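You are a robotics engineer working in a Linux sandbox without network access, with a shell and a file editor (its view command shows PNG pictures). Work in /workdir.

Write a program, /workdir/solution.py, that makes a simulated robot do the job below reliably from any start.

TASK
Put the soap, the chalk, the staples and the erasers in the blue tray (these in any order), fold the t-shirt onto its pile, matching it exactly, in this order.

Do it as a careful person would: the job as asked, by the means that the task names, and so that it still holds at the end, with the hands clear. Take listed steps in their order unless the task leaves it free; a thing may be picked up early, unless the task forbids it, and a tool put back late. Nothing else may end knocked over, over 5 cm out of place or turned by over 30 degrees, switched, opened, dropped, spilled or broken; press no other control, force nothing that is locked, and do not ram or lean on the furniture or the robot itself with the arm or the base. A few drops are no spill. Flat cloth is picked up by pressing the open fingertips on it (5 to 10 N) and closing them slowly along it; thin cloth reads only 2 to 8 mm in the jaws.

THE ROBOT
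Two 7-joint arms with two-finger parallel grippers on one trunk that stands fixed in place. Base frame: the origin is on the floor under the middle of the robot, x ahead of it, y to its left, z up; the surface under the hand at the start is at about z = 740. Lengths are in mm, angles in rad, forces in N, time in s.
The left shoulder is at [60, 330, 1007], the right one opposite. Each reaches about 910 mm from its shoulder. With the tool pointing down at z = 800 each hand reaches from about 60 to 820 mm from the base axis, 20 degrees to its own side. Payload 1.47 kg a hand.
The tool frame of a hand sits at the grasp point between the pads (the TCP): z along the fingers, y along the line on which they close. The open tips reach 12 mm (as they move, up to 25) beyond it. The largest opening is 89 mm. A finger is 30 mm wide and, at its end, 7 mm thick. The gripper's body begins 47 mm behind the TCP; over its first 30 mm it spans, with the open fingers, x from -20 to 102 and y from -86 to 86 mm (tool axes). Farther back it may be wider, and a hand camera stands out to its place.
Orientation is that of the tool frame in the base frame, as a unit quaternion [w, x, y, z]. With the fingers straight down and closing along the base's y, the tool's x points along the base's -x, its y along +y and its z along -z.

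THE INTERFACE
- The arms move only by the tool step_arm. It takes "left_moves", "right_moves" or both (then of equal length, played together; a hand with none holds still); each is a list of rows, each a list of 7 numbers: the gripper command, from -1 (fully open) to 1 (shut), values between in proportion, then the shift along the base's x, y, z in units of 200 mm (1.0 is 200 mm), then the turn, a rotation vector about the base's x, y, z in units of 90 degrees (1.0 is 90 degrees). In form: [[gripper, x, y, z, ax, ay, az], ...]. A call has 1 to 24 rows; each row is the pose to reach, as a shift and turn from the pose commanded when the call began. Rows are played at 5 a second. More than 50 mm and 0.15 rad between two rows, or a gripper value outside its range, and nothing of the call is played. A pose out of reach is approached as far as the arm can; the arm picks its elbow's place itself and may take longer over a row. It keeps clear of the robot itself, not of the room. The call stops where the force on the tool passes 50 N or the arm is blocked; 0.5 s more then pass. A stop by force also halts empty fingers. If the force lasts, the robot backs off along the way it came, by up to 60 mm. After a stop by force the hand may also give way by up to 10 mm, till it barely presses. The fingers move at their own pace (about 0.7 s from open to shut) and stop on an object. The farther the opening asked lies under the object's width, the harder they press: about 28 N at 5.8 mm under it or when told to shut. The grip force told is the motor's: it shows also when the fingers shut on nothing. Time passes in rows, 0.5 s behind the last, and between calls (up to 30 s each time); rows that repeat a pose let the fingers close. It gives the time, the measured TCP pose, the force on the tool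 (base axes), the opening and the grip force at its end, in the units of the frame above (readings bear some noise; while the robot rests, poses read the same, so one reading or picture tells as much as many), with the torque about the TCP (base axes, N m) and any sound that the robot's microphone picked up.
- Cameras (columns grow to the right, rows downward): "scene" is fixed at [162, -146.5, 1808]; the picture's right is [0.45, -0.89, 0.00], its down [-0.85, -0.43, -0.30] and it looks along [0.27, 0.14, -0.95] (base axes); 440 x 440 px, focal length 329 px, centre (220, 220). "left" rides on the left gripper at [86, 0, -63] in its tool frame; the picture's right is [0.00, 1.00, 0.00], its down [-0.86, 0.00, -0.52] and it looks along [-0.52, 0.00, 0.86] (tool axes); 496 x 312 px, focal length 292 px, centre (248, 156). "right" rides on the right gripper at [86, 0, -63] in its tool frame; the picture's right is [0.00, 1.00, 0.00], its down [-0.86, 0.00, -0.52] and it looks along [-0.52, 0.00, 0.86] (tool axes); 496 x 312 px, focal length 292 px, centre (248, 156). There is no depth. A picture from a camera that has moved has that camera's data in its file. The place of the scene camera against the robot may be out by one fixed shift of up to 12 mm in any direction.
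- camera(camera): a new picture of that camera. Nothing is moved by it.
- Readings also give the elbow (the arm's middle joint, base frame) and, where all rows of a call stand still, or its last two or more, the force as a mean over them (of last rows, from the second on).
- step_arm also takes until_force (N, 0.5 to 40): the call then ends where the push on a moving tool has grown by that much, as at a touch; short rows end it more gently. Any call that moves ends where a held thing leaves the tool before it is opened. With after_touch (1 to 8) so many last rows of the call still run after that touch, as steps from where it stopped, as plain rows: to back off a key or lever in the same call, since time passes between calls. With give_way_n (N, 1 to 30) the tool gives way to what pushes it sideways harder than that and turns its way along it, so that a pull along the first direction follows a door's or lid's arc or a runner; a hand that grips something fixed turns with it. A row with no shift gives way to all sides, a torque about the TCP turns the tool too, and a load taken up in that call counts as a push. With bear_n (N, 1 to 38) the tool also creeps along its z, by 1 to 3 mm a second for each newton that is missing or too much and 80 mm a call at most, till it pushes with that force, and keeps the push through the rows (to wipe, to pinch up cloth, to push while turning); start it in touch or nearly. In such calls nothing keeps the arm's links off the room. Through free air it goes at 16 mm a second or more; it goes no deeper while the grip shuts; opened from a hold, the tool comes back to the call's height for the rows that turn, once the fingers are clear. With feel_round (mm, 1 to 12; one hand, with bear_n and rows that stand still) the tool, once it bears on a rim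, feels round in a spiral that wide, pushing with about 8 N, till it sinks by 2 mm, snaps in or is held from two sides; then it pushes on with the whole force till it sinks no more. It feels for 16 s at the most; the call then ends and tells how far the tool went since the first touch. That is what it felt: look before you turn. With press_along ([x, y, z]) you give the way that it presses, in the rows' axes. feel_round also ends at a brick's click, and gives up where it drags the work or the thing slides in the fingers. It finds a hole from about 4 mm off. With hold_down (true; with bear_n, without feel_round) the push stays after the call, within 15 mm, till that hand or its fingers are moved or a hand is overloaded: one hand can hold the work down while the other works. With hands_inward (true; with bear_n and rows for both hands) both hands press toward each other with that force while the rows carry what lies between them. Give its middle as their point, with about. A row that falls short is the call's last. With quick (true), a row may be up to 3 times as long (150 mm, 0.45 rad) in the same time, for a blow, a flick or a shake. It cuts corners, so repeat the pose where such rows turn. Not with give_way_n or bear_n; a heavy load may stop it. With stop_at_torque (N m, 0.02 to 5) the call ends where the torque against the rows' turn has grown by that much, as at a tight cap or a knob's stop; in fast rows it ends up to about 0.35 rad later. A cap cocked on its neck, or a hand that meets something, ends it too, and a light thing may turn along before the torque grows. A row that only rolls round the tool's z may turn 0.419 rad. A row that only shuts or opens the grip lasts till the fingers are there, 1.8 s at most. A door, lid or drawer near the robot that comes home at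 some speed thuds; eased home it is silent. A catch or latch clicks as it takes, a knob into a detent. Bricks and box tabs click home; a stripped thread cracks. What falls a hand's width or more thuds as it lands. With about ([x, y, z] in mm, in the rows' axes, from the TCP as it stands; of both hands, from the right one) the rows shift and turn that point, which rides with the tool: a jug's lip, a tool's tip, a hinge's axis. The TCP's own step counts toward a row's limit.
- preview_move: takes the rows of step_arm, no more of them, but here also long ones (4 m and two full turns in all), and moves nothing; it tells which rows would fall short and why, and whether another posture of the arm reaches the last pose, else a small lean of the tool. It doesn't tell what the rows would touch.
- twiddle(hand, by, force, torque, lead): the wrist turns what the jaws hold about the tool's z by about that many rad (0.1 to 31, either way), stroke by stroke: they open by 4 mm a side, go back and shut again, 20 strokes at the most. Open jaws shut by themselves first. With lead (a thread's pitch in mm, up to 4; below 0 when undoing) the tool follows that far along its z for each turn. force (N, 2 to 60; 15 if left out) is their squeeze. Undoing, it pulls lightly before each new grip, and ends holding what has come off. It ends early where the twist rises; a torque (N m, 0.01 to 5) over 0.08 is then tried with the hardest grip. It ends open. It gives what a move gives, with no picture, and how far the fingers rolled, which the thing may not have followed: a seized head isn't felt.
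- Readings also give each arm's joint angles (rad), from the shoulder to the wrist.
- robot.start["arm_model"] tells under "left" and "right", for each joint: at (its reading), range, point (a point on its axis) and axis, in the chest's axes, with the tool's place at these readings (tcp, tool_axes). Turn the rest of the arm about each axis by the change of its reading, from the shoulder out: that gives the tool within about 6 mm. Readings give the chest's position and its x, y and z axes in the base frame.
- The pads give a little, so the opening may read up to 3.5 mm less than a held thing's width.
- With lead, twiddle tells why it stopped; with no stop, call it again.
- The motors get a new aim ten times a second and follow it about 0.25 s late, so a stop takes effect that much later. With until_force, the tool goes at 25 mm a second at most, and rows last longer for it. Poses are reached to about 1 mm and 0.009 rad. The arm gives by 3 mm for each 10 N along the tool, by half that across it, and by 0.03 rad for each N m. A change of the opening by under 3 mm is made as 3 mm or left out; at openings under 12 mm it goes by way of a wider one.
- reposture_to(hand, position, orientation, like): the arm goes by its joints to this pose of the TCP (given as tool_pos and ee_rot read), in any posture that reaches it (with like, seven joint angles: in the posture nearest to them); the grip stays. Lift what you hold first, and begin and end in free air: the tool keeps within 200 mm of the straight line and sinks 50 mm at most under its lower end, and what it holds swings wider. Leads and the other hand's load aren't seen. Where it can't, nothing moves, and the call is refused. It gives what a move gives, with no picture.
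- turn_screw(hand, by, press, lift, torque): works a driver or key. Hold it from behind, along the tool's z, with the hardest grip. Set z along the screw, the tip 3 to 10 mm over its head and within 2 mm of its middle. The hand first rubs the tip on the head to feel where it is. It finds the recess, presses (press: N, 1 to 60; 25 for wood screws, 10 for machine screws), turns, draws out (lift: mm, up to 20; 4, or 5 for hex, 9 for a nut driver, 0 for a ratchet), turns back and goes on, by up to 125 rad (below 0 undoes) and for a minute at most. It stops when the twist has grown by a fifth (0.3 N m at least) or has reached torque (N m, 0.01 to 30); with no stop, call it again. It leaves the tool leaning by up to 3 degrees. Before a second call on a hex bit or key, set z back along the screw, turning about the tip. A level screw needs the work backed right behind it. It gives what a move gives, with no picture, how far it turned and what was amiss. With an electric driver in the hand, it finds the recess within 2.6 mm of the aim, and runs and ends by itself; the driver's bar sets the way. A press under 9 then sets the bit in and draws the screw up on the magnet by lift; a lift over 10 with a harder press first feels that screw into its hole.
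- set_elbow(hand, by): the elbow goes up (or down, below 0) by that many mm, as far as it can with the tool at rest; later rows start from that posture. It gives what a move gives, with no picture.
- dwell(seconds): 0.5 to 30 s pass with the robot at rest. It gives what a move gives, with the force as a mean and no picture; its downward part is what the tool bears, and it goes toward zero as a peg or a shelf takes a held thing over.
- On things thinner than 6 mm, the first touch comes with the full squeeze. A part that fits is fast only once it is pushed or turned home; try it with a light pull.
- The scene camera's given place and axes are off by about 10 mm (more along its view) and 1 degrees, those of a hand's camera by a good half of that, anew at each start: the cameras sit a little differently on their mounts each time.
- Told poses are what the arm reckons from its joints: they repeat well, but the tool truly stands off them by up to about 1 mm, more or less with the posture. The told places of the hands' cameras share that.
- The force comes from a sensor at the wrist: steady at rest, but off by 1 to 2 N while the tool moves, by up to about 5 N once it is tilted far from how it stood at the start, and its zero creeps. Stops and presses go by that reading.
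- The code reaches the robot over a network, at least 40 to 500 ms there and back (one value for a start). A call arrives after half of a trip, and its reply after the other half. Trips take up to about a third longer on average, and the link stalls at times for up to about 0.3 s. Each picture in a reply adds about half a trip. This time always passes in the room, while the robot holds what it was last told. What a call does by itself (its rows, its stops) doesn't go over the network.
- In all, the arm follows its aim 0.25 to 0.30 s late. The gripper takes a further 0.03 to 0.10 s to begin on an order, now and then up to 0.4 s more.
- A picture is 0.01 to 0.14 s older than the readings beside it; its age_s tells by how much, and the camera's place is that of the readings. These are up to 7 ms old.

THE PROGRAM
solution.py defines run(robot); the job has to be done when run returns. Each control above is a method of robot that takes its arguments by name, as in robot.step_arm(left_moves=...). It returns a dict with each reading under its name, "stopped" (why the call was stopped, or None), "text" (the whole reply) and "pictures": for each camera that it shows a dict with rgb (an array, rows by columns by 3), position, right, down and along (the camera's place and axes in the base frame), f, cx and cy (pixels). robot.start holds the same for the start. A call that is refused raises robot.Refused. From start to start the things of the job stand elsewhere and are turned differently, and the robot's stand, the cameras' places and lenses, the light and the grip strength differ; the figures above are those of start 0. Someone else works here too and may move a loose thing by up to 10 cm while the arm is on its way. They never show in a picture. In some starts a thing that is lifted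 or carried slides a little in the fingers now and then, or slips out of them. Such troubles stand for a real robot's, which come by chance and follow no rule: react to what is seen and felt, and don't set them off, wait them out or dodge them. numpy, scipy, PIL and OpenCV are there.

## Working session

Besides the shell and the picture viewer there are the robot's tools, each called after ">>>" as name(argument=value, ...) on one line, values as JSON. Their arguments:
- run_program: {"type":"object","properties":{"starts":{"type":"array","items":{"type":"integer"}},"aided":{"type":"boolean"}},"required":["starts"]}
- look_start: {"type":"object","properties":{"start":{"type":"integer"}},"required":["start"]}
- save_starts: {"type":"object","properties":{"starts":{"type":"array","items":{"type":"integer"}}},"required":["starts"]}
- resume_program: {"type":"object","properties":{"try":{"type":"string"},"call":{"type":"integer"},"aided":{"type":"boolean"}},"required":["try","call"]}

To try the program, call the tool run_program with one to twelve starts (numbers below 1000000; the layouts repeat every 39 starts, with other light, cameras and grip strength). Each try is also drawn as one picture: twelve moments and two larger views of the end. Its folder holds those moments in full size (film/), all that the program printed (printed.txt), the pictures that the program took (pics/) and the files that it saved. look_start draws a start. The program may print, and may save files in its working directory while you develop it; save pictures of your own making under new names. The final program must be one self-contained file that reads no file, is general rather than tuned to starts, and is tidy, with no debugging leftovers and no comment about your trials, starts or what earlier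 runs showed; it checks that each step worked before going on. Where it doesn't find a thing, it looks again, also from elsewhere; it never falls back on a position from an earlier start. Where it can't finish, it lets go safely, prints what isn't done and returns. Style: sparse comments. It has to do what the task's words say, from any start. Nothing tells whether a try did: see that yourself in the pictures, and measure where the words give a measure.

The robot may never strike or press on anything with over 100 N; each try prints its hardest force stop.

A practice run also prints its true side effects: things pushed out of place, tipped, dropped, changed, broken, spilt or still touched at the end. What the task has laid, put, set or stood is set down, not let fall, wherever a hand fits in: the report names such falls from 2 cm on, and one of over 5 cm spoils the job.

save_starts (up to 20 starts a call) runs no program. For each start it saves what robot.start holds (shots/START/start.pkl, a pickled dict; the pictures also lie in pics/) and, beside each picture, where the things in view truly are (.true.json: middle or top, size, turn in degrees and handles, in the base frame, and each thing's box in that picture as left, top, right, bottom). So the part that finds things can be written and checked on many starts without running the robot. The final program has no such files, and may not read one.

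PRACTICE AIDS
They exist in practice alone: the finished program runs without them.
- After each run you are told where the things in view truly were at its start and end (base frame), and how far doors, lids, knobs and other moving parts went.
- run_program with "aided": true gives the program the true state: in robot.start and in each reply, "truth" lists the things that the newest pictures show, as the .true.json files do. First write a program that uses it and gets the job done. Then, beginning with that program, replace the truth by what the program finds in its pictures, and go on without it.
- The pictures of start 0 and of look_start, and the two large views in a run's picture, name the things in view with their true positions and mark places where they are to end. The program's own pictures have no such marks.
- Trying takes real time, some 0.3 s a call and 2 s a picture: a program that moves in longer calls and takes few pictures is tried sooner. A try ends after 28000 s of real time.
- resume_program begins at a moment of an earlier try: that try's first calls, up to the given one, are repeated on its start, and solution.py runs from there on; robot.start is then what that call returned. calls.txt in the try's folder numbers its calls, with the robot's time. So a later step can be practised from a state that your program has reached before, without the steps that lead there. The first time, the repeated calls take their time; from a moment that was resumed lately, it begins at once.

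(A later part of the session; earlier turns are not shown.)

View /workdir/v/s789a.png

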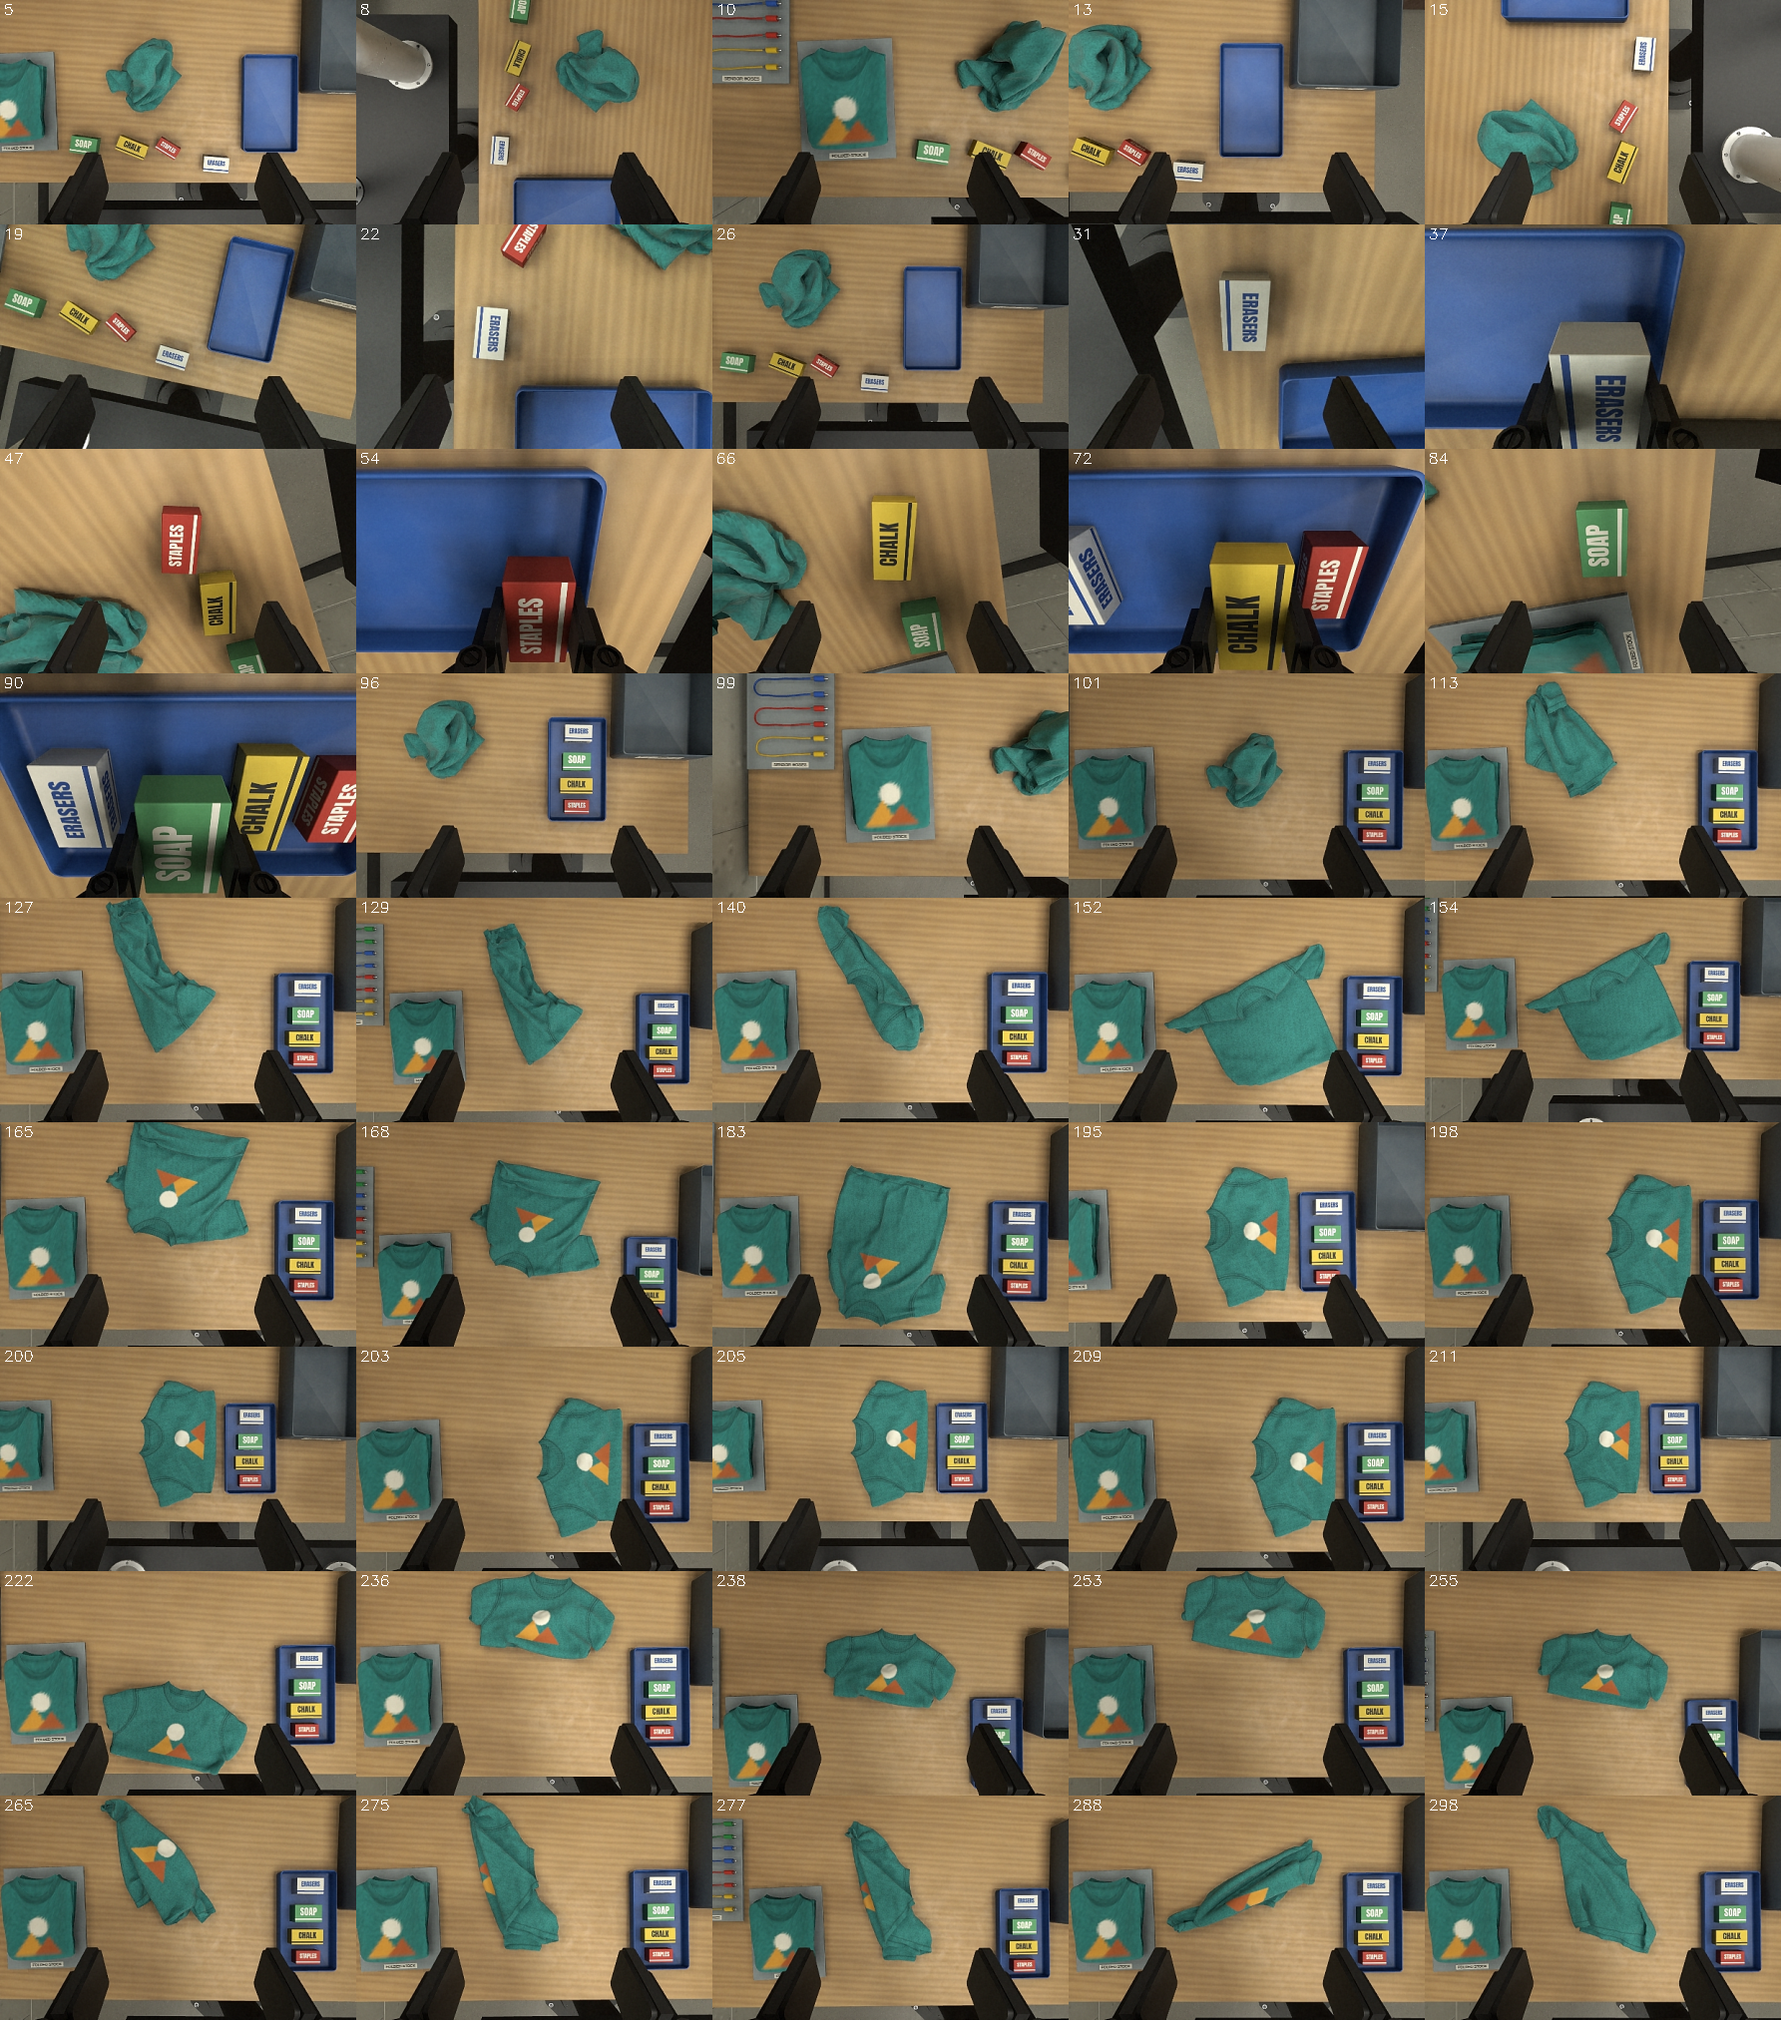

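View /workdir/v/s789b.png

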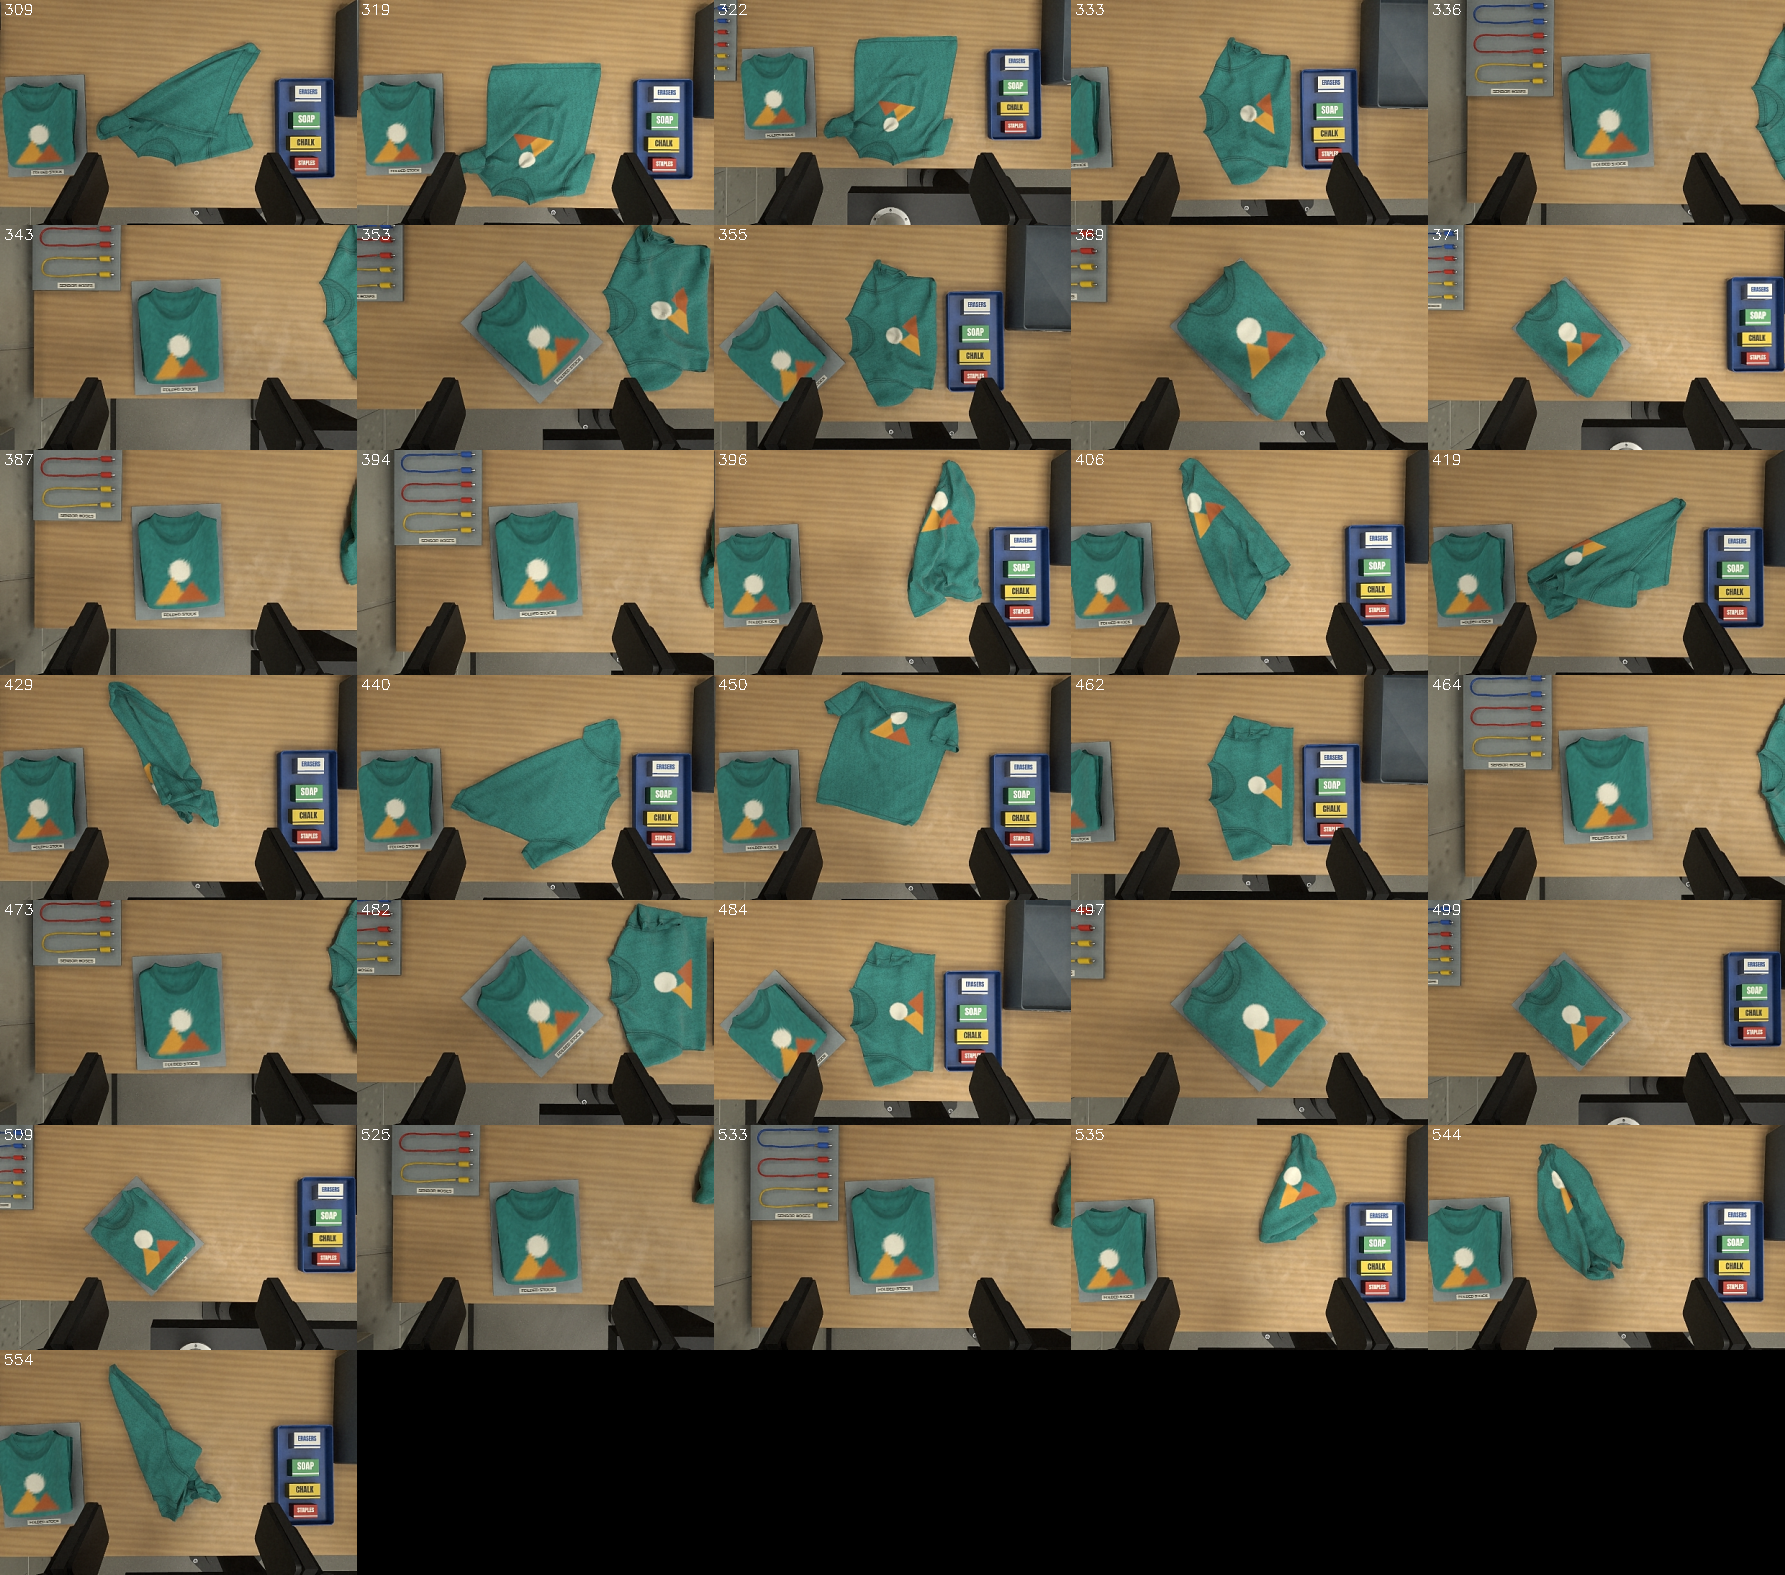

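View /workdir/v/s789c.png

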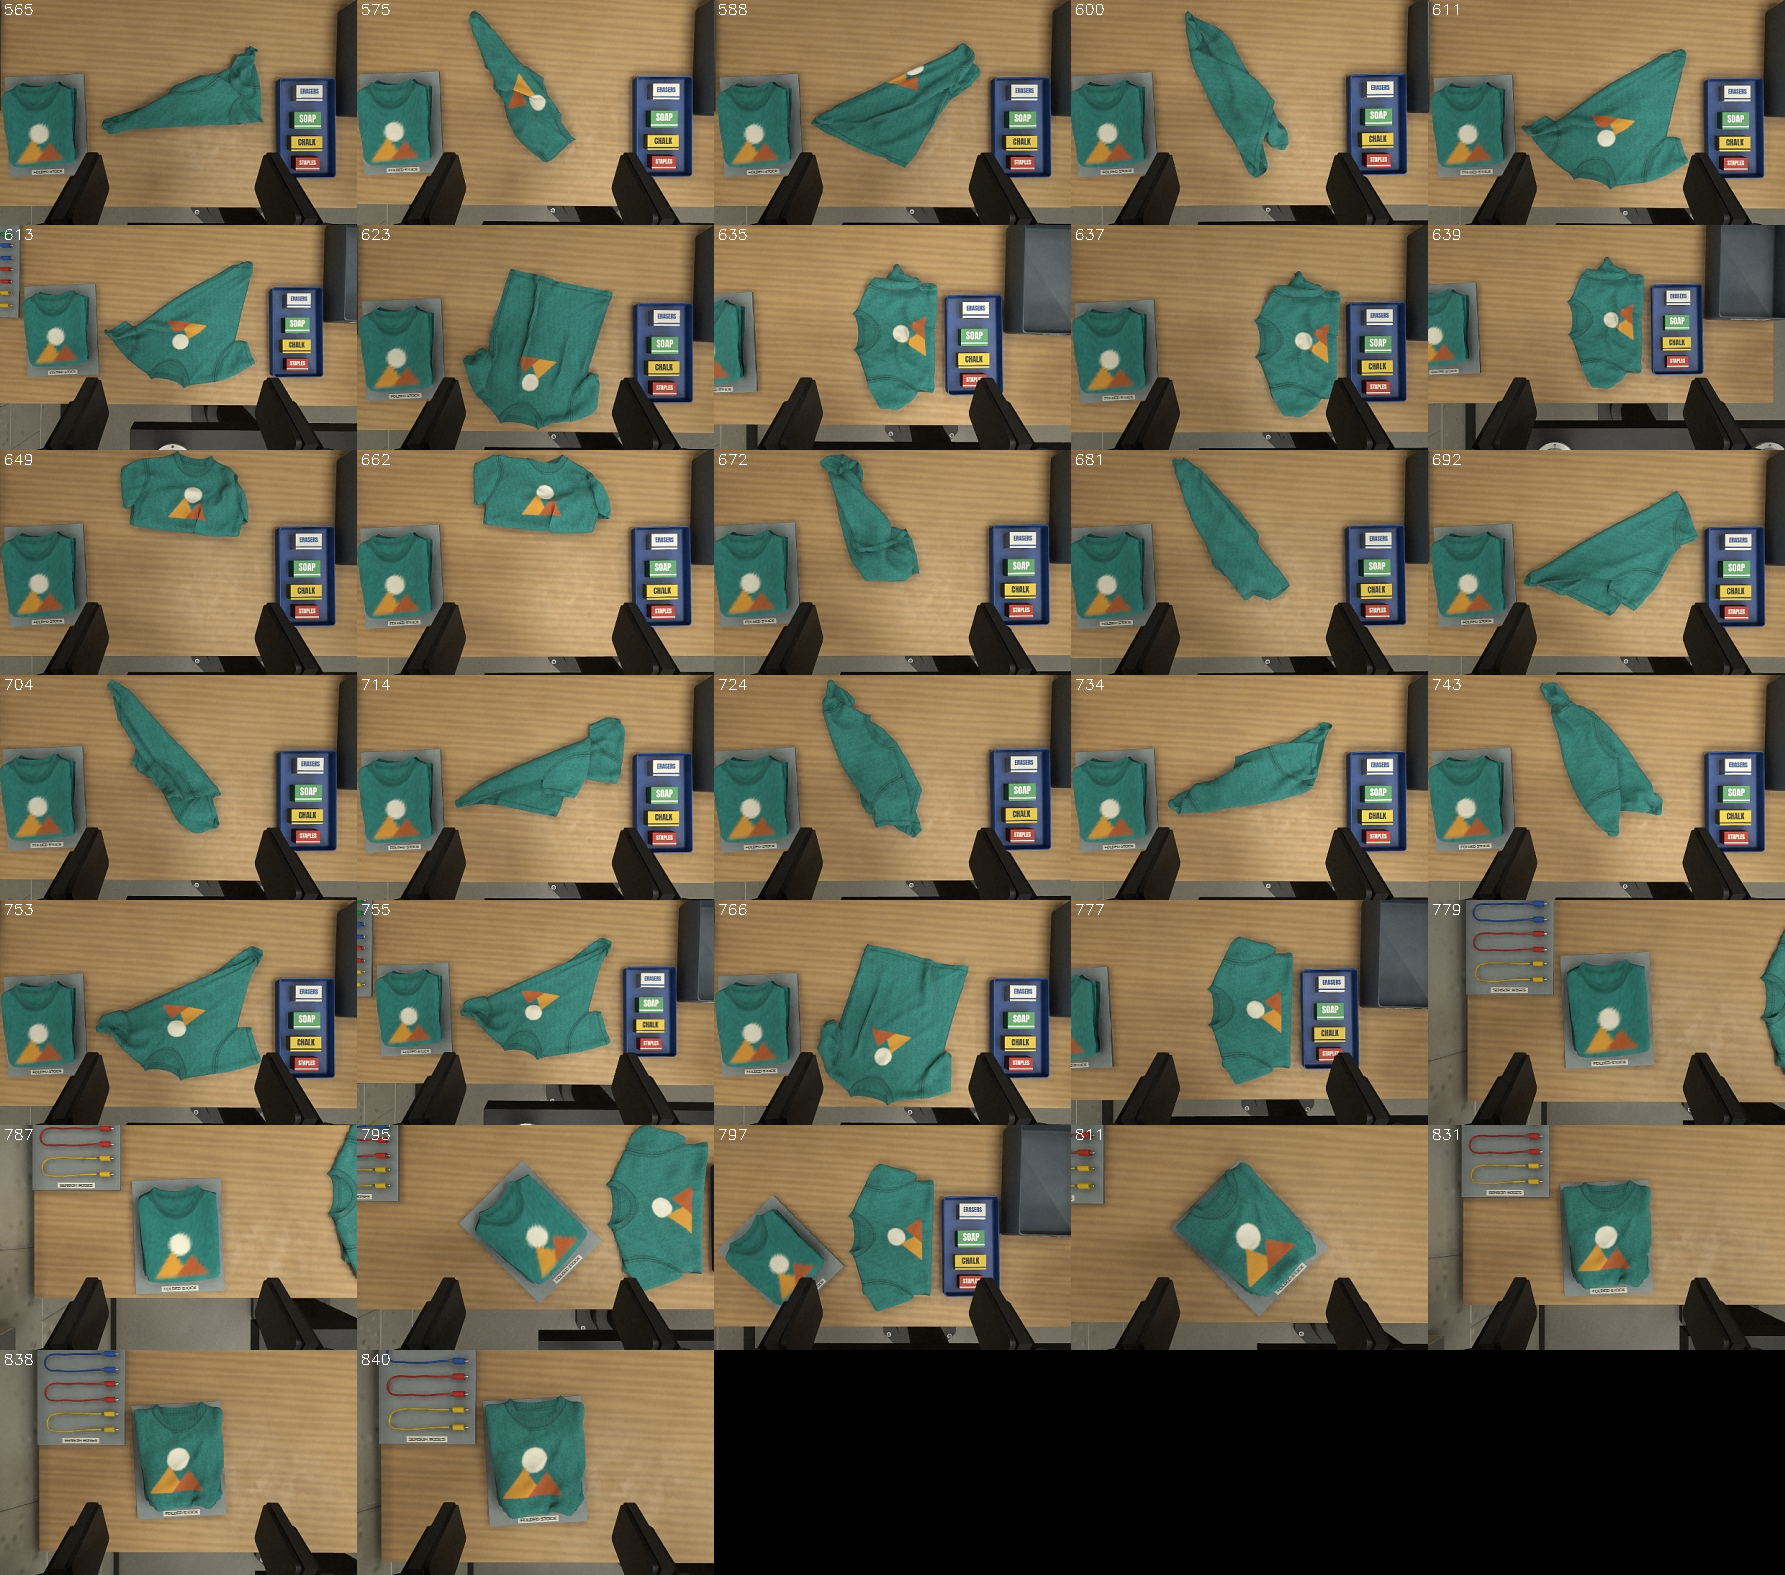

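```bash
cd /workdir && cat src/c_see.py src/d_outline.py
```

```text
# ---------------------------------------------------------------- seeing

def remount(picture, mount):
    """The picture with its camera's place corrected by a small shift and turn in the camera's axes."""
    axes = np.array([picture["right"], picture["down"], picture["along"]], float).T
    true = axes @ Rot.from_rotvec(mount[3:]).as_matrix()
    return dict(picture, position=picture["position"] + axes @ mount[:3],
                right=true[:, 0], down=true[:, 1], along=true[:, 2])


def project(picture, points):
    d = np.asarray(points, float) - picture["position"]
    depth = np.maximum(d @ picture["along"], 1.0)
    return np.stack([picture["cx"] + picture["f"] * (d @ picture["right"]) / depth,
                     picture["cy"] + picture["f"] * (d @ picture["down"]) / depth], -1)


def disc(radius):
    n = 2 * int(round(radius)) + 1
    return cv2.getStructuringElement(cv2.MORPH_ELLIPSE, (n, n))


class TopView:
    """A picture laid onto a level plane, with colours taken relative to the table's wood."""

    def __init__(self, picture, centre, half, z=TABLE + 5, step=2.0):
        self.picture, self.z, self.step = picture, z, step
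        half = np.broadcast_to(half, 2)
        self.origin = np.asarray(centre[:2], float) - half
        cells = np.meshgrid(*[np.arange(2 * h / step) for h in half], indexing="ij")
        self.xy = self.origin + step * np.stack(cells, -1)
        rgb = cv2.GaussianBlur(picture["rgb"].astype(np.float32), (0, 0), 0.7) + 4
        r, g, b = np.log(rgb).transpose(2, 0, 1)
        tone = np.dstack([r - g, b - g, g])
        wood = (r - g > 0.1) & (r - g < 0.5) & (b - g < -0.15) & (b - g > -0.6) & (g > 3.8)
        tone -= np.median(tone[wood], axis=0) if wood.sum() > 2000 else np.float32([0.22, -0.34, 4.7])
        fingers = (tone[..., 2] < -0.8) & (tone[..., 0] > -0.33) & (tone[..., 1] < 0.5)
        fingers[:int(0.62 * len(fingers))] = False
        clear = ~ndi.binary_dilation(ndi.binary_opening(fingers, disc(4)), iterations=2)
        uv = project(picture, np.dstack([self.xy, np.full(self.xy.shape[:2], z)])).astype(np.float32) - 0.5
        self.seen = cv2.remap(clear.astype(np.uint8), uv, None, cv2.INTER_NEAREST) > 0
        self.red, self.blue, self.light = cv2.remap(tone, uv, None, cv2.INTER_LINEAR).transpose(2, 0, 1)

    def colour(self, name):
        r, b, light = self.red, self.blue, self.light
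        return self.seen & {
            "wood": lambda: (abs(r) < 0.1) & (abs(b) < 0.13) & (light > -0.9),
            "teal": lambda: (r < -0.42) & (b > -0.2 * r - 0.02) & (b < 0.48),
            "orange": lambda: (r > 0.04) & (b < -0.12) & (r - b > 0.4),
            "white": lambda: (r > -0.32) & (r < -0.09) & (b > 0.14) & (b < 0.45) & (light > -0.2),
            "grey": lambda: (r > -0.42) & (r < -0.15) & (b > 0.2) & (b < 0.6),
            "blue": lambda: (b > 0.55) & (r < -0.25),
            "soap": lambda: (r < -0.3) & (b < 0.12),
            "chalk": lambda: (b < -0.2) & (r < 0.0) & (r > -0.3),
            "staples": lambda: (r > 0.2) & (b > 0.0),
        }[name]()

    def onto(self, points):
        """Where points in space appear on the plane."""
        eye = self.picture["position"]
        d = np.asarray(points, float) - eye
        return eye[:2] + d[..., :2] * (self.z - eye[2]) / d[..., 2:]

    def raised(self, xy, z):
        """Where something that appears at xy lies if its height is z."""
        eye = self.picture["position"]
        return eye[:2] + (xy - eye[:2]) * (z - eye[2]) / (self.z - eye[2])

    def area_of(self, corners):
        cells = np.round((self.onto(corners) - self.origin)[:, ::-1] / self.step).astype(np.int32)
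        return cv2.fillConvexPoly(np.zeros(self.seen.shape, np.uint8), cv2.convexHull(cells), 1) > 0

    def blobs(self, mask, least, gap=0.0):
        """Connected parts of at least so many square mm, largest first."""
        mask = mask.astype(np.uint8)
        if gap:
            mask = cv2.morphologyEx(mask, cv2.MORPH_CLOSE, disc(gap / 2 / self.step))
        labels, _ = ndi.label(cv2.morphologyEx(mask, cv2.MORPH_OPEN, disc(max(1, 2 / self.step))))
        areas = np.bincount(labels.ravel())[1:] * self.step ** 2
        return [labels == i + 1 for i in np.argsort(-areas) if areas[i] >= least]

    def is_cut(self, blob):
        return bool((ndi.binary_dilation(blob, iterations=2) & ~ndi.binary_erosion(self.seen)).any())


class Block:
    """A thing of a given size that stands at a height."""

    def __init__(self, centre, yaw, size, foot):
        self.size, self.foot = size, foot
        self.place(centre, yaw)

    def place(self, centre, yaw):
        self.centre, self.yaw, self.axis = np.array(centre, float), yaw, unit(yaw)

    def corners(self, margin=0.0):
        size = (self.size[0] + 2 * margin, self.size[1] + 2 * margin, self.size[2])
        return cuboid(self.centre, self.yaw, size, self.foot)

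    def local(self, points):
        return (np.asarray(points)[..., :2] - self.centre) @ np.array([self.axis, perp(self.axis)]).T

    def beyond(self, points):
        """How far each point lies outside the outline."""
        return (abs(self.local(points)) - np.array(self.size[:2]) / 2).max(-1)


class Solid(Block):
    """The block whose outline best fits a blob."""

    WAYS = np.array([unit(a) for a in np.arange(32) * np.pi / 16]).T

    def __init__(self, view, blob, size, foot, rounded=0.0):
        points = view.xy[blob]
        extent = (points @ self.WAYS).max(0) + view.step / 2
        _, (w, h), degrees = cv2.minAreaRect(points.astype(np.float32))
        guess = [*view.raised(points.mean(0), foot + size[2] / 2), np.radians(degrees + (90 if h > w else 0))]
        core = (size[0] - 2 * rounded, size[1] - 2 * rounded, size[2])

        def misfit(q):
            beyond = view.onto(cuboid(q[:2], q[2], core, foot)) @ self.WAYS + rounded - extent
            top, whole = beyond[4:].max(0), beyond.max(0)  # a shaded side may be missing from the blob
            return np.where(abs(top) < abs(whole), top, whole)

        fit = least_squares(misfit, guess, loss="soft_l1", f_scale=2.0, x_scale=[1, 1, 0.02])
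        super().__init__(fit.x[:2], nearest_half_turn(fit.x[2], 0.0), size, foot)
        self.error = float(np.sqrt(np.mean(fit.fun ** 2)))


def find_box(view, name):
    """The box of that name, lying on any of its faces, or None."""
    a, b, c = BOXES[name]
    found = []
    white = view.colour("white")
    masks = [white, white & (view.light > 0.08)] if name == "erasers" else [view.colour(name)]
    for blob in (blob for mask in masks for blob in view.blobs(mask, 500, gap=14)):
        if blob.sum() * view.step ** 2 > 9000:
            continue
        if name == "erasers" and (view.blue[ndi.binary_fill_holes(blob)] > 0.42).mean() < 0.02:
            continue
        ways_up = [((a, b, c), 3.7)] if view.is_cut(blob) else [((a, b, c), 0.0), ((a, c, b), 1.0), ((b, c, a), 2.0)]
        for size, doubt in ways_up:
            box = Solid(view, blob, size, TABLE)
            found.append((box.error + doubt, box))
    error, box = min(found, key=lambda f: f[0], default=(np.inf, None))
    return box if error < 5.5 else None


def find_tray(view):
    for blob in view.blobs(view.colour("blue"), 15000, gap=8):
        tray = Solid(view, blob, TRAY, TABLE, rounded=12)
        if tray.error < 7 and not view.is_cut(blob):
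            return tray
    return None


def find_print(view, cloth):
    """The middle of the printed sun and the way from the hills to it (toward the collar), or None."""
    suns = view.blobs(view.colour("white") & cloth, 500)
    hills = view.colour("orange") & cloth
    if not suns or hills.sum() * view.step ** 2 < 900:
        return None
    sun = view.xy[suns[0]].mean(0)
    return sun, hat(sun - view.xy[hills].mean(0))


def find_pile(view):
    """The stack of folded shirts, its axis pointing to the collars, or None."""
    for blob in view.blobs(view.colour("teal") | view.colour("orange"), 25000, gap=8):
        blob = ndi.binary_fill_holes(blob)
        pile = Solid(view, blob, (FOLDED[0] + 4, FOLDED[1], 15), PILE_TOP - 22, rounded=35)
        mark = find_print(view, blob)
        if mark and pile.error < 11 and not view.is_cut(blob):
            pile.place(pile.centre, nearest_half_turn(pile.yaw, angle(mark[1])))
            return pile
    return None


def find_board(view, near):
    """The pile's board, close to the pose of another thing, from where its grey borders on wood; or None."""
    reach = disc(2.5 / view.step).astype(bool)
    border = ndi.binary_dilation(view.colour("grey"), reach) & ndi.binary_dilation(view.colour("wood"), reach)
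    points = view.raised(view.xy[border & view.area_of(cuboid(near.centre, near.yaw, (370, 300, 0), TABLE))], TABLE + 6)

    def beyond(q):
        return Block(q[:2], q[2], BOARD, TABLE).beyond(points)

    for swing in (0, -0.3, 0.3, -0.6, 0.6) if len(points) >= 200 else ():
        q = [*near.centre, near.yaw + swing]
        for scale in (12.0, 4.0, 2.0):
            q = least_squares(beyond, q, loss="cauchy", f_scale=scale, x_scale=[1, 1, 0.01]).x
        board = Block(q[:2], q[2], BOARD, TABLE)
        on_rim = board.local(points[abs(beyond(q)) < 3.5])
        bare = (view.colour("wood") & view.area_of(board.corners(-8))).sum() * view.step ** 2
        if len(np.unique(on_rim // 10, axis=0)) > 55 and bare < 2000:
            return board
    return None


def find_table_edge(view):
    """The least x at which the table is seen."""
    wood = view.blobs(view.colour("wood"), 0)[0]
    first = view.xy[wood.argmax(0)[wood.any(0)], 0]
    return float(np.percentile(view.raised(first, TABLE)[:, 0], 12))


def fit_mounts(shots):
    """How the hands' cameras sit off their told places, from the boxes in several shots (hand, view)."""
    sightings = []
    for (hand, view), (i, name) in product(shots, enumerate(BOXES)):
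        box = find_box(view, name)
        if box:
            sightings.append((HANDS.index(hand), i, view.picture, at(box.centre, TABLE + box.size[2] / 2)))
    spread = np.array([4.0] * 3 + [0.007] * 3)

    def misfit(q):
        mounts, places = q[:12].reshape(2, 6) * spread, q[12:].reshape(-1, 2)
        errors = [project(remount(picture, mounts[k]), at(places[i], point[2])) - project(picture, point)
                  for k, i, picture, point in sightings]
        return np.concatenate([np.ravel(errors) / 0.4, q[:12] / 2])

    places = [np.median([point[:2] for _, j, _, point in sightings if j == i] or [(0, 0)], axis=0)
              for i in range(len(BOXES))]
    q = np.concatenate([np.zeros(12), np.ravel(places)])
    for loss in ("soft_l1", "cauchy"):
        q = least_squares(misfit, q, loss=loss, f_scale=2.0).x
    return dict(zip(HANDS, q[:12].reshape(2, 6) * spread))


class Outline:
    """The shirt as it lies: its rim every 2 mm anticlockwise, the outward normals and its print."""

    def __init__(self, view, cloth):
        self.view, self.cloth = view, cloth
        self.points = view.xy[cloth]
        self.centre, self.area = self.points.mean(0), cloth.sum() * view.step ** 2
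        contours, _ = cv2.findContours(cloth.astype(np.uint8), cv2.RETR_EXTERNAL, cv2.CHAIN_APPROX_NONE)
        cells = max(contours, key=len)[:, 0]
        rim = ndi.gaussian_filter1d(view.xy[cells[:, 1], cells[:, 0]], 1.5, axis=0, mode="wrap")
        if np.sum(rim[:, 0] * np.roll(rim[:, 1], -1) - rim[:, 1] * np.roll(rim[:, 0], -1)) < 0:
            rim = rim[::-1]
        rim = np.vstack([rim, rim[:1]])
        length = np.r_[0, np.cumsum(np.linalg.norm(np.diff(rim, axis=0), axis=1))]
        self.rim = np.stack([np.interp(np.arange(0, length[-1], 2.0), length, rim[:, k]) for k in (0, 1)], 1)
        way = np.roll(self.rim, -7, 0) - np.roll(self.rim, 7, 0)
        self.normal = np.stack([way[:, 1], -way[:, 0]], 1) / np.linalg.norm(way, axis=1)[:, None]
        self.mark = find_print(view, cloth)
        self.hills = view.xy[view.colour("orange") & cloth]

    def point(self, i):
        return self.rim[i % len(self.rim)]

    def farthest(self, p):
        return int(np.argmax(np.linalg.norm(self.rim - p, axis=1)))

    def frame(self, origin, up):
        """The cloth's points as distances along up and to the left of it."""
        return ((self.points - origin) @ np.array([up, perp(up)]).T).T

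    def feet(self, up):
        """The left and the right lower corner of the printed hills."""
        return [self.hills[np.argmax(self.hills @ (s * perp(up) - 0.7 * up))] for s in (1, -1)]

    def end_of(self, origin, way):
        """The last point of cloth on the line through origin."""
        along, aside = self.frame(origin, way)
        return origin + way * along[abs(aside) < 6].max(initial=0)

    def match(self, halves, length, depths, sides):
        """The rim indices of the ends of the stretch most like a pattern, and how unlike it is.

        The pattern gives, each with a tolerance: the distance of the ends, the depths between them
        and the angles at which the rim goes on for so many steps.
        """
        rim = self.rim @ [1, 1j]
        i, k = np.arange(len(rim))[:, None], np.arange(*halves)

        def on(j):
            return rim[j % len(rim)]

        a, b = on(i - k), on(i + k)
        chord = (b - a) / abs(b - a)
        traits = [(abs(b - a) - length[0]) / length[1]]
        traits += [(((on(i + j * k // 2) - a) / chord).imag - depth) / depths[1]
                   for j, depth in zip((-1, 0, 1), depths[0])]
        for n in sides[2]:
            traits += [(np.angle((on(i + k + n) - b) / chord) - sides[0]) / sides[1],
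                       (np.angle((a - on(i - k - n)) / chord) + sides[0]) / sides[1]]
        unlike = np.sqrt(np.mean(np.square(traits), axis=0))
        middle, half = np.unravel_index(unlike.argmin(), unlike.shape)
        return middle + k[half], middle - k[half], unlike.min()

    def collar(self, slack=0.0):
        """The rim index of the middle of the neck's notch, or None."""
        left, right, unlike = self.match((21, 33), (103, 6), ((8.5, 11.5, 8.5), 2.5), (0.52, 0.15, (8, 30)))
        limit = slack + (1.7 if self.area > 90000 else 1.35)
        return (left + right) // 2 if self.area > 55000 and unlike < limit else None

    def hem(self):
        """The rim indices of the hem's corners, or None."""
        left, right, unlike = self.match((58, 82), (285, 22), ((0, 0, 0), 9), (1.53, 0.2, (20, 50, 85)))
        return (left, right) if self.area > 65000 and unlike < (1.5 if self.area > 76000 else 1.0) else None

    def shows_front(self, collar):
        """Whether the sun is seen, or the deep seam of the front neckline below that rim index."""
        neck, left = self.point(collar), hat(self.point(collar + 26) - self.point(collar - 26))
        view = TopView(self.view.picture, neck, 100, step=1.0)
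        t = np.linspace(-1, 1, 21)
        depth, sag, skew = np.mgrid[26:63:1.5, 11:28:2, -10:11:2].reshape(3, -1, 1)

        def light(offset):
            xy = neck + 32 * t[:, None] * left + (depth - sag * t ** 2 + skew * t + offset)[..., None] * perp(left)
            return ndi.map_coordinates(view.light, (xy - view.origin).T, order=1)

        return bool(self.mark) or np.percentile((light(-7) + light(7)) / 2 - light(0), 20, axis=0).max() > 0.024


def find_shirt(view, pile):
    teal = view.colour("teal") | view.colour("orange")
    if pile:
        teal &= ~view.area_of(cuboid(pile.centre, pile.yaw, (FOLDED[0] + 36, FOLDED[1] + 26, 42), PILE_TOP - 42))
    blobs = view.blobs(teal, 9000, gap=6)
    return Outline(view, ndi.binary_fill_holes(blobs[0])) if blobs else None
```

```bash
cd /workdir && cat src/e_bench.py src/h_spread.py; cat dev/base2.py
```

```text
# ---------------------------------------------------------------- the workplace

PARK = {"left": (np.array([400.0, 450, 1000]), orient(0, 0.1)),
        "right": (np.array([400.0, -330, 1000]), orient(0.2, 0.1))}
CAMERA = np.array([86.0, 0, -63 - TIP])  # from the fingertips, in the tool's axes
CAMERA_TILT = 0.544
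AHEAD = (450, 220)  # where the left hand looks first


class Bench:
    """The arms, their cameras and where the tray, the pile and the table's edge are."""

    def __init__(self, robot):
        self.arms = Arms(robot)
        self.mount = {hand: np.zeros(6) for hand in HANDS}
        self.tray = self.pile = self.board = self.home = self.edge = None

    def picture(self, hand):
        return remount(self.arms.picture(hand), self.mount[hand])

    def park(self, hand):
        self.arms.rise([hand], 860)
        self.settle({hand: PARK[hand]})

    def settle(self, poses):
        """Brings empty hands to poses in free air, in an easy posture."""
        arms = self.arms
        routes = {h: [(at(arms.tip(h), max(arms.tip(h)[2], 840)),), (*pose, 89)] for h, pose in poses.items()}
        arrived = arms.go(routes)
        for h, pose in poses.items():
            if arms.is_cramped(h) or not arrived:
                arms.rise([h], 950)
                arms.reposture(h, *pose)
        if not arrived:
            arms.grip(poses, 89)

    def look_down(self, xy, z=1320, yaw=0.0, hand="left"):
        """A picture straight down from one hand, with the other one out of the way."""
        turn = orient(yaw, CAMERA_TILT)
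        eye = at(xy, z)
        while not in_reach(hand, eye - turn.apply(CAMERA), turn):
            eye += 10 * hat(SHOULDER[hand] - eye)
        self.settle({**PARK, hand: (eye - turn.apply(CAMERA), turn)})
        return self.picture(hand)

    @staticmethod
    def overview(picture):
        return TopView(picture, (520, 220), (400, 680), z=TABLE + 15, step=1.5)

    def survey(self):
        """Looks over the table from several places, which also tells how the hands' cameras are mounted."""
        for hand in HANDS:
            self.arms.reposture(hand, np.array([450.0, 250 * SIDE[hand], 1030]), orient(0, 0.3))
        pictures = [self.look_down(AHEAD, 1330)]
        view = self.overview(pictures[0])
        boxes = filter(None, (find_box(view, name) for name in BOXES))
        middle = np.mean([box.centre for box in boxes] or [AHEAD], axis=0)
        left, right = middle + [110, 340], middle + [110, -260]
        pictures += [self.look_down(middle + [50, -20], 1280, np.pi / 2),
                     self.look_down(left, 1220),
                     self.look_down(right, 1250),
                     self.look_down(middle + [50, 0], 1200, -np.pi / 2)]
        self.park("left")
        others = [self.look_down(middle + [20, -120], z, yaw, "right") for z, yaw in ((1250, 0.2), (1050, np.pi / 2))]
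        self.park("right")
        self.mount = fit_mounts([(hand, self.overview(picture))
                                 for hand, taken in zip(HANDS, (pictures, others)) for picture in taken])
        views = [self.overview(remount(picture, self.mount["left"])) for picture in pictures]
        self.edge = min(map(find_table_edge, views))
        self.pile = find_pile(views[2]) or self.search(find_pile, left)
        self.tray = find_tray(views[3]) or self.search(find_tray, right)
        if not self.tray:
            raise Failed("the blue tray is not to be seen")

    def find_home(self):
        """Notes where the pile and its board stand before they are moved."""

        def find(view):
            pile = find_pile(view)
            board = pile and find_board(view, pile)
            return board and (pile, board)

        found = self.pile and self.search(find, self.pile.centre, 1250)
        if not found:
            raise Failed("the pile and its board are not to be seen")
        self.pile, self.board = found
        self.home = copy(self.board)
        self.pile.place(self.pile.centre, self.board.yaw + 0.015)

    def board_is_at(self, centre, yaw):
        swing = yaw - self.board.yaw
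        self.pile.place(centre + turned(self.pile.centre - self.board.centre, swing), self.pile.yaw + swing)
        self.board.place(centre, yaw)

    def look_at_board(self):
        def find(view):
            return find_board(view, self.board) or find_board(view, find_pile(view) or self.board)

        seen = self.search(find, self.board.centre, 1250)
        if not seen:
            raise Failed("the pile's board is not to be seen")
        self.board_is_at(seen.centre, seen.yaw)

    def search(self, find, xy, z=1280):
        """Looks for a thing from above xy, then from places around it."""
        for shift in ((0, 0), (-80, 0), (0, 150), (0, -150), (120, 0)):
            thing = find(self.overview(self.look_down(np.add(xy, shift), z)))
            if thing:
                return thing
        return None


# ---------------------------------------------------------------- spreading the shirt

DIAGONAL = 455  # a hem corner is at least this far from the opposite sleeve
SHIRT_LENGTH = 400
HILLS_ABOVE_HEM = 232
NEAREST_HOLD = 270


def rim_spot(shirt, i, inset=15):
    i %= len(shirt.rim)
    return shirt.rim[i] - inset * shirt.normal[i], shirt.normal[i]


def tip_spot(shirt, i, inset=15):
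    tip = shirt.rim[i]
    way = hat(tip - shirt.rim[np.linalg.norm(shirt.rim - tip, axis=1) < 60].mean(0))
    return tip - inset * way, way


def farthest_lay(bench, near, heading, length, limit):
    """The farthest point on a ray at which both hands still reach, holding a span across it."""
    across = nearest_half_turn(heading + np.pi / 2, np.pi / 2)
    point = np.array(near, float)
    half = unit(across) * length / 2
    while point[0] < bench.edge + 540 and all(radius(h, point + SIDE[h] * half) < limit for h in HANDS):
        point += 5 * unit(heading)
    return point


def trail(bench, grasp, start, end, z=TABLE + 6):
    """Hangs the shirt from the left hand and trails it across the table."""
    arms = bench.arms
    if not pinch(bench, {"left": grasp}, z=z):
        return False
    xy, yaw, _ = grasp
    way, lifted = hat(end - start), [*(xy + start) / 2, 1050, yaw] if z < PILE_TOP else [*xy, 1250, yaw]
    hung = carry_one(arms, [[*arms.tip("left"), yaw], lifted, [*start, 1290, 0]], pause=2)
    laid = hung and carry_one(arms, [[*start, 1290, 0], [*start + 40 * way, 1220, 0],
                                     [*end - 90 * way, TABLE + 70, 0], [*end, TABLE + 20, 0]])
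    let_go(arms, ["left"], gap=40)
    return laid


def grasp_near(bench, shirt, tip):
    """The left hand's grasp on the rim that is nearest to a rim index."""
    for i in np.argsort(np.linalg.norm(shirt.rim - shirt.rim[tip], axis=1))[::10]:
        xy, way = tip_spot(shirt, i)
        yaw = nearest_half_turn(angle(way) + np.pi / 2, bearing("left", xy))
        grasp = level_grasp("left", at(xy, TABLE + 5), yaw, 1.5)
        if grasp and is_free(bench, xy, grasp[0]):
            return xy, *grasp
    raise Failed("the t-shirt is out of reach")


def lay_by_diagonal(bench, shirt, attempt):
    """What hangs lowest from one corner is the opposite corner; laid by both, the shirt shows its collar or its hem."""
    centre = work_centre(bench)
    start, end = centre + [-200, -130], centre + [250, 170]
    ends = np.array([shirt.rim @ unit(a) for a in np.arange(12) * np.pi / 6]).argmax(1)
    ends = ends[np.argsort(-np.linalg.norm(shirt.rim[ends] - shirt.centre, axis=1))]
    pick = ends[0 if attempt < 2 else 3 * attempt % 8]
    for step in range(6):
        laid = trail(bench, grasp_near(bench, shirt, pick), start, end)
        shirt = look_at_shirt(bench)
        held = int(np.argmax(shirt.rim @ hat(end - shirt.centre))) if laid else shirt.farthest(shirt.centre)
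        pick = low = shirt.farthest(shirt.rim[held])
        line = shirt.rim[low] - shirt.rim[held]
        if norm(line) > DIAGONAL - 5 * step:
            break
        if step % 2:  # the neck and the hem each hang lowest from the other, so go on from the side
            pick = np.argmax(abs((shirt.rim - shirt.rim[held]) @ perp(line)))
    spots = tip_spot(shirt, held), tip_spot(shirt, low)
    span = Span.take(bench, spots, (2.0, 2.0), freedom=1.5)
    if span:
        end = centre + [55, 0]
        start = np.array([max(end[0] - 310, NEAREST_HOLD), end[1] - 70])
        span.hang_and_lay(start, end, (1.65, 2.05), 260, norm(line) - 10)


def lay_by_edge(bench, spots, face_up, length):
    """Lays the shirt face up by two spots, the left and the right one as seen toward their edge.

    Returns the way in which that edge then faces, or None.
    """
    span = Span.take(bench, spots, (1.4, 1.4))
    if not span:
        return None
    away = span.swapped != face_up
    centre = work_centre(bench)
    slant = -0.15 if away else -0.25
    line = slant + np.pi / 2
    near_x = NEAREST_HOLD + (0 if away else max(bench.edge - 200, 40))
    near = np.array([near_x, centre[1] + (near_x - centre[0] - (40 if away else -30)) * np.tan(slant)])
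    far = farthest_lay(bench, near, slant, length, 835 if away else 860)
    start, end = (near, far) if away else (far, near)
    return hat(end - start) if span.hang_and_lay(start, end, (line, line), SHIRT_LENGTH, length) else None


class Body:
    """The lower part of a shirt that lies face up, measured from its print and its hem."""

    def __init__(self, shirt, up):
        feet = shirt.feet(up)
        base, self.print_width = np.mean(feet, axis=0), norm(feet[0] - feet[1])
        up = hat(up - perp(hat(feet[0] - feet[1])))
        hem = [shirt.end_of(base + s * 80 * perp(up), -up) for s in (1, -1)]
        self.skew = wrap(angle(hem[0] - hem[1]) - angle(feet[0] - feet[1]))
        self.up = -perp(hat(hat(hem[0] - hem[1]) + hat(feet[0] - feet[1])))
        self.drop = (base - np.mean(hem, axis=0)) @ self.up
        self.middle = base - (HILLS_ABOVE_HEM - HALF_LINE + (self.drop - HILLS_ABOVE_HEM) / 3) * self.up
        self.sides = [norm(shirt.end_of(self.middle, s * perp(self.up)) - self.middle) for s in (1, -1)]

    def is_flat(self):
        return (68 < self.print_width < 135 and abs(self.skew) < 0.2 and abs(self.drop - HILLS_ABOVE_HEM) < 25
                and 115 < min(self.sides) and max(self.sides) < 185 and sum(self.sides) > 272)


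def spread(bench):
    """Returns the body of the shirt once it lies open and face up."""
    up, in_a_row, restarts = None, [], 0
    while bench.arms.state["time"] < PATIENCE:
        shirt = look_at_shirt(bench)
        face_up, collar, hem = len(shirt.hills) > 250, shirt.collar(), shirt.hem()
        if face_up and up is not None:
            body = Body(shirt, up)
            if body.is_flat():
                return body
        if collar is not None and len(in_a_row) < 5 and in_a_row[-2:] != ["shoulders"] * 2:
            spots = [rim_spot(shirt, collar + s * 58, 17) for s in (1, -1)]
            up = lay_by_edge(bench, spots, shirt.shows_front(collar) if up is None else face_up, 226)
            in_a_row.append("shoulders")
        elif hem and len(in_a_row) < 5 and in_a_row[-1:] != ["hem"]:
            down = lay_by_edge(bench, [tip_spot(shirt, i % len(shirt.rim), 18) for i in hem], face_up, 290)
            up = None if down is None else -down
            in_a_row.append("hem")
        else:
            lay_by_diagonal(bench, shirt, restarts)
            up, in_a_row, restarts = None, [], restarts + 1
    raise Failed("the t-shirt would not lie flat")


import sys,glob,pickle,os,numpy as np
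exec(''.join(open('/workdir/src/'+f).read() for f in sorted(os.listdir('/workdir/src')) if f.endswith('.py')))
```

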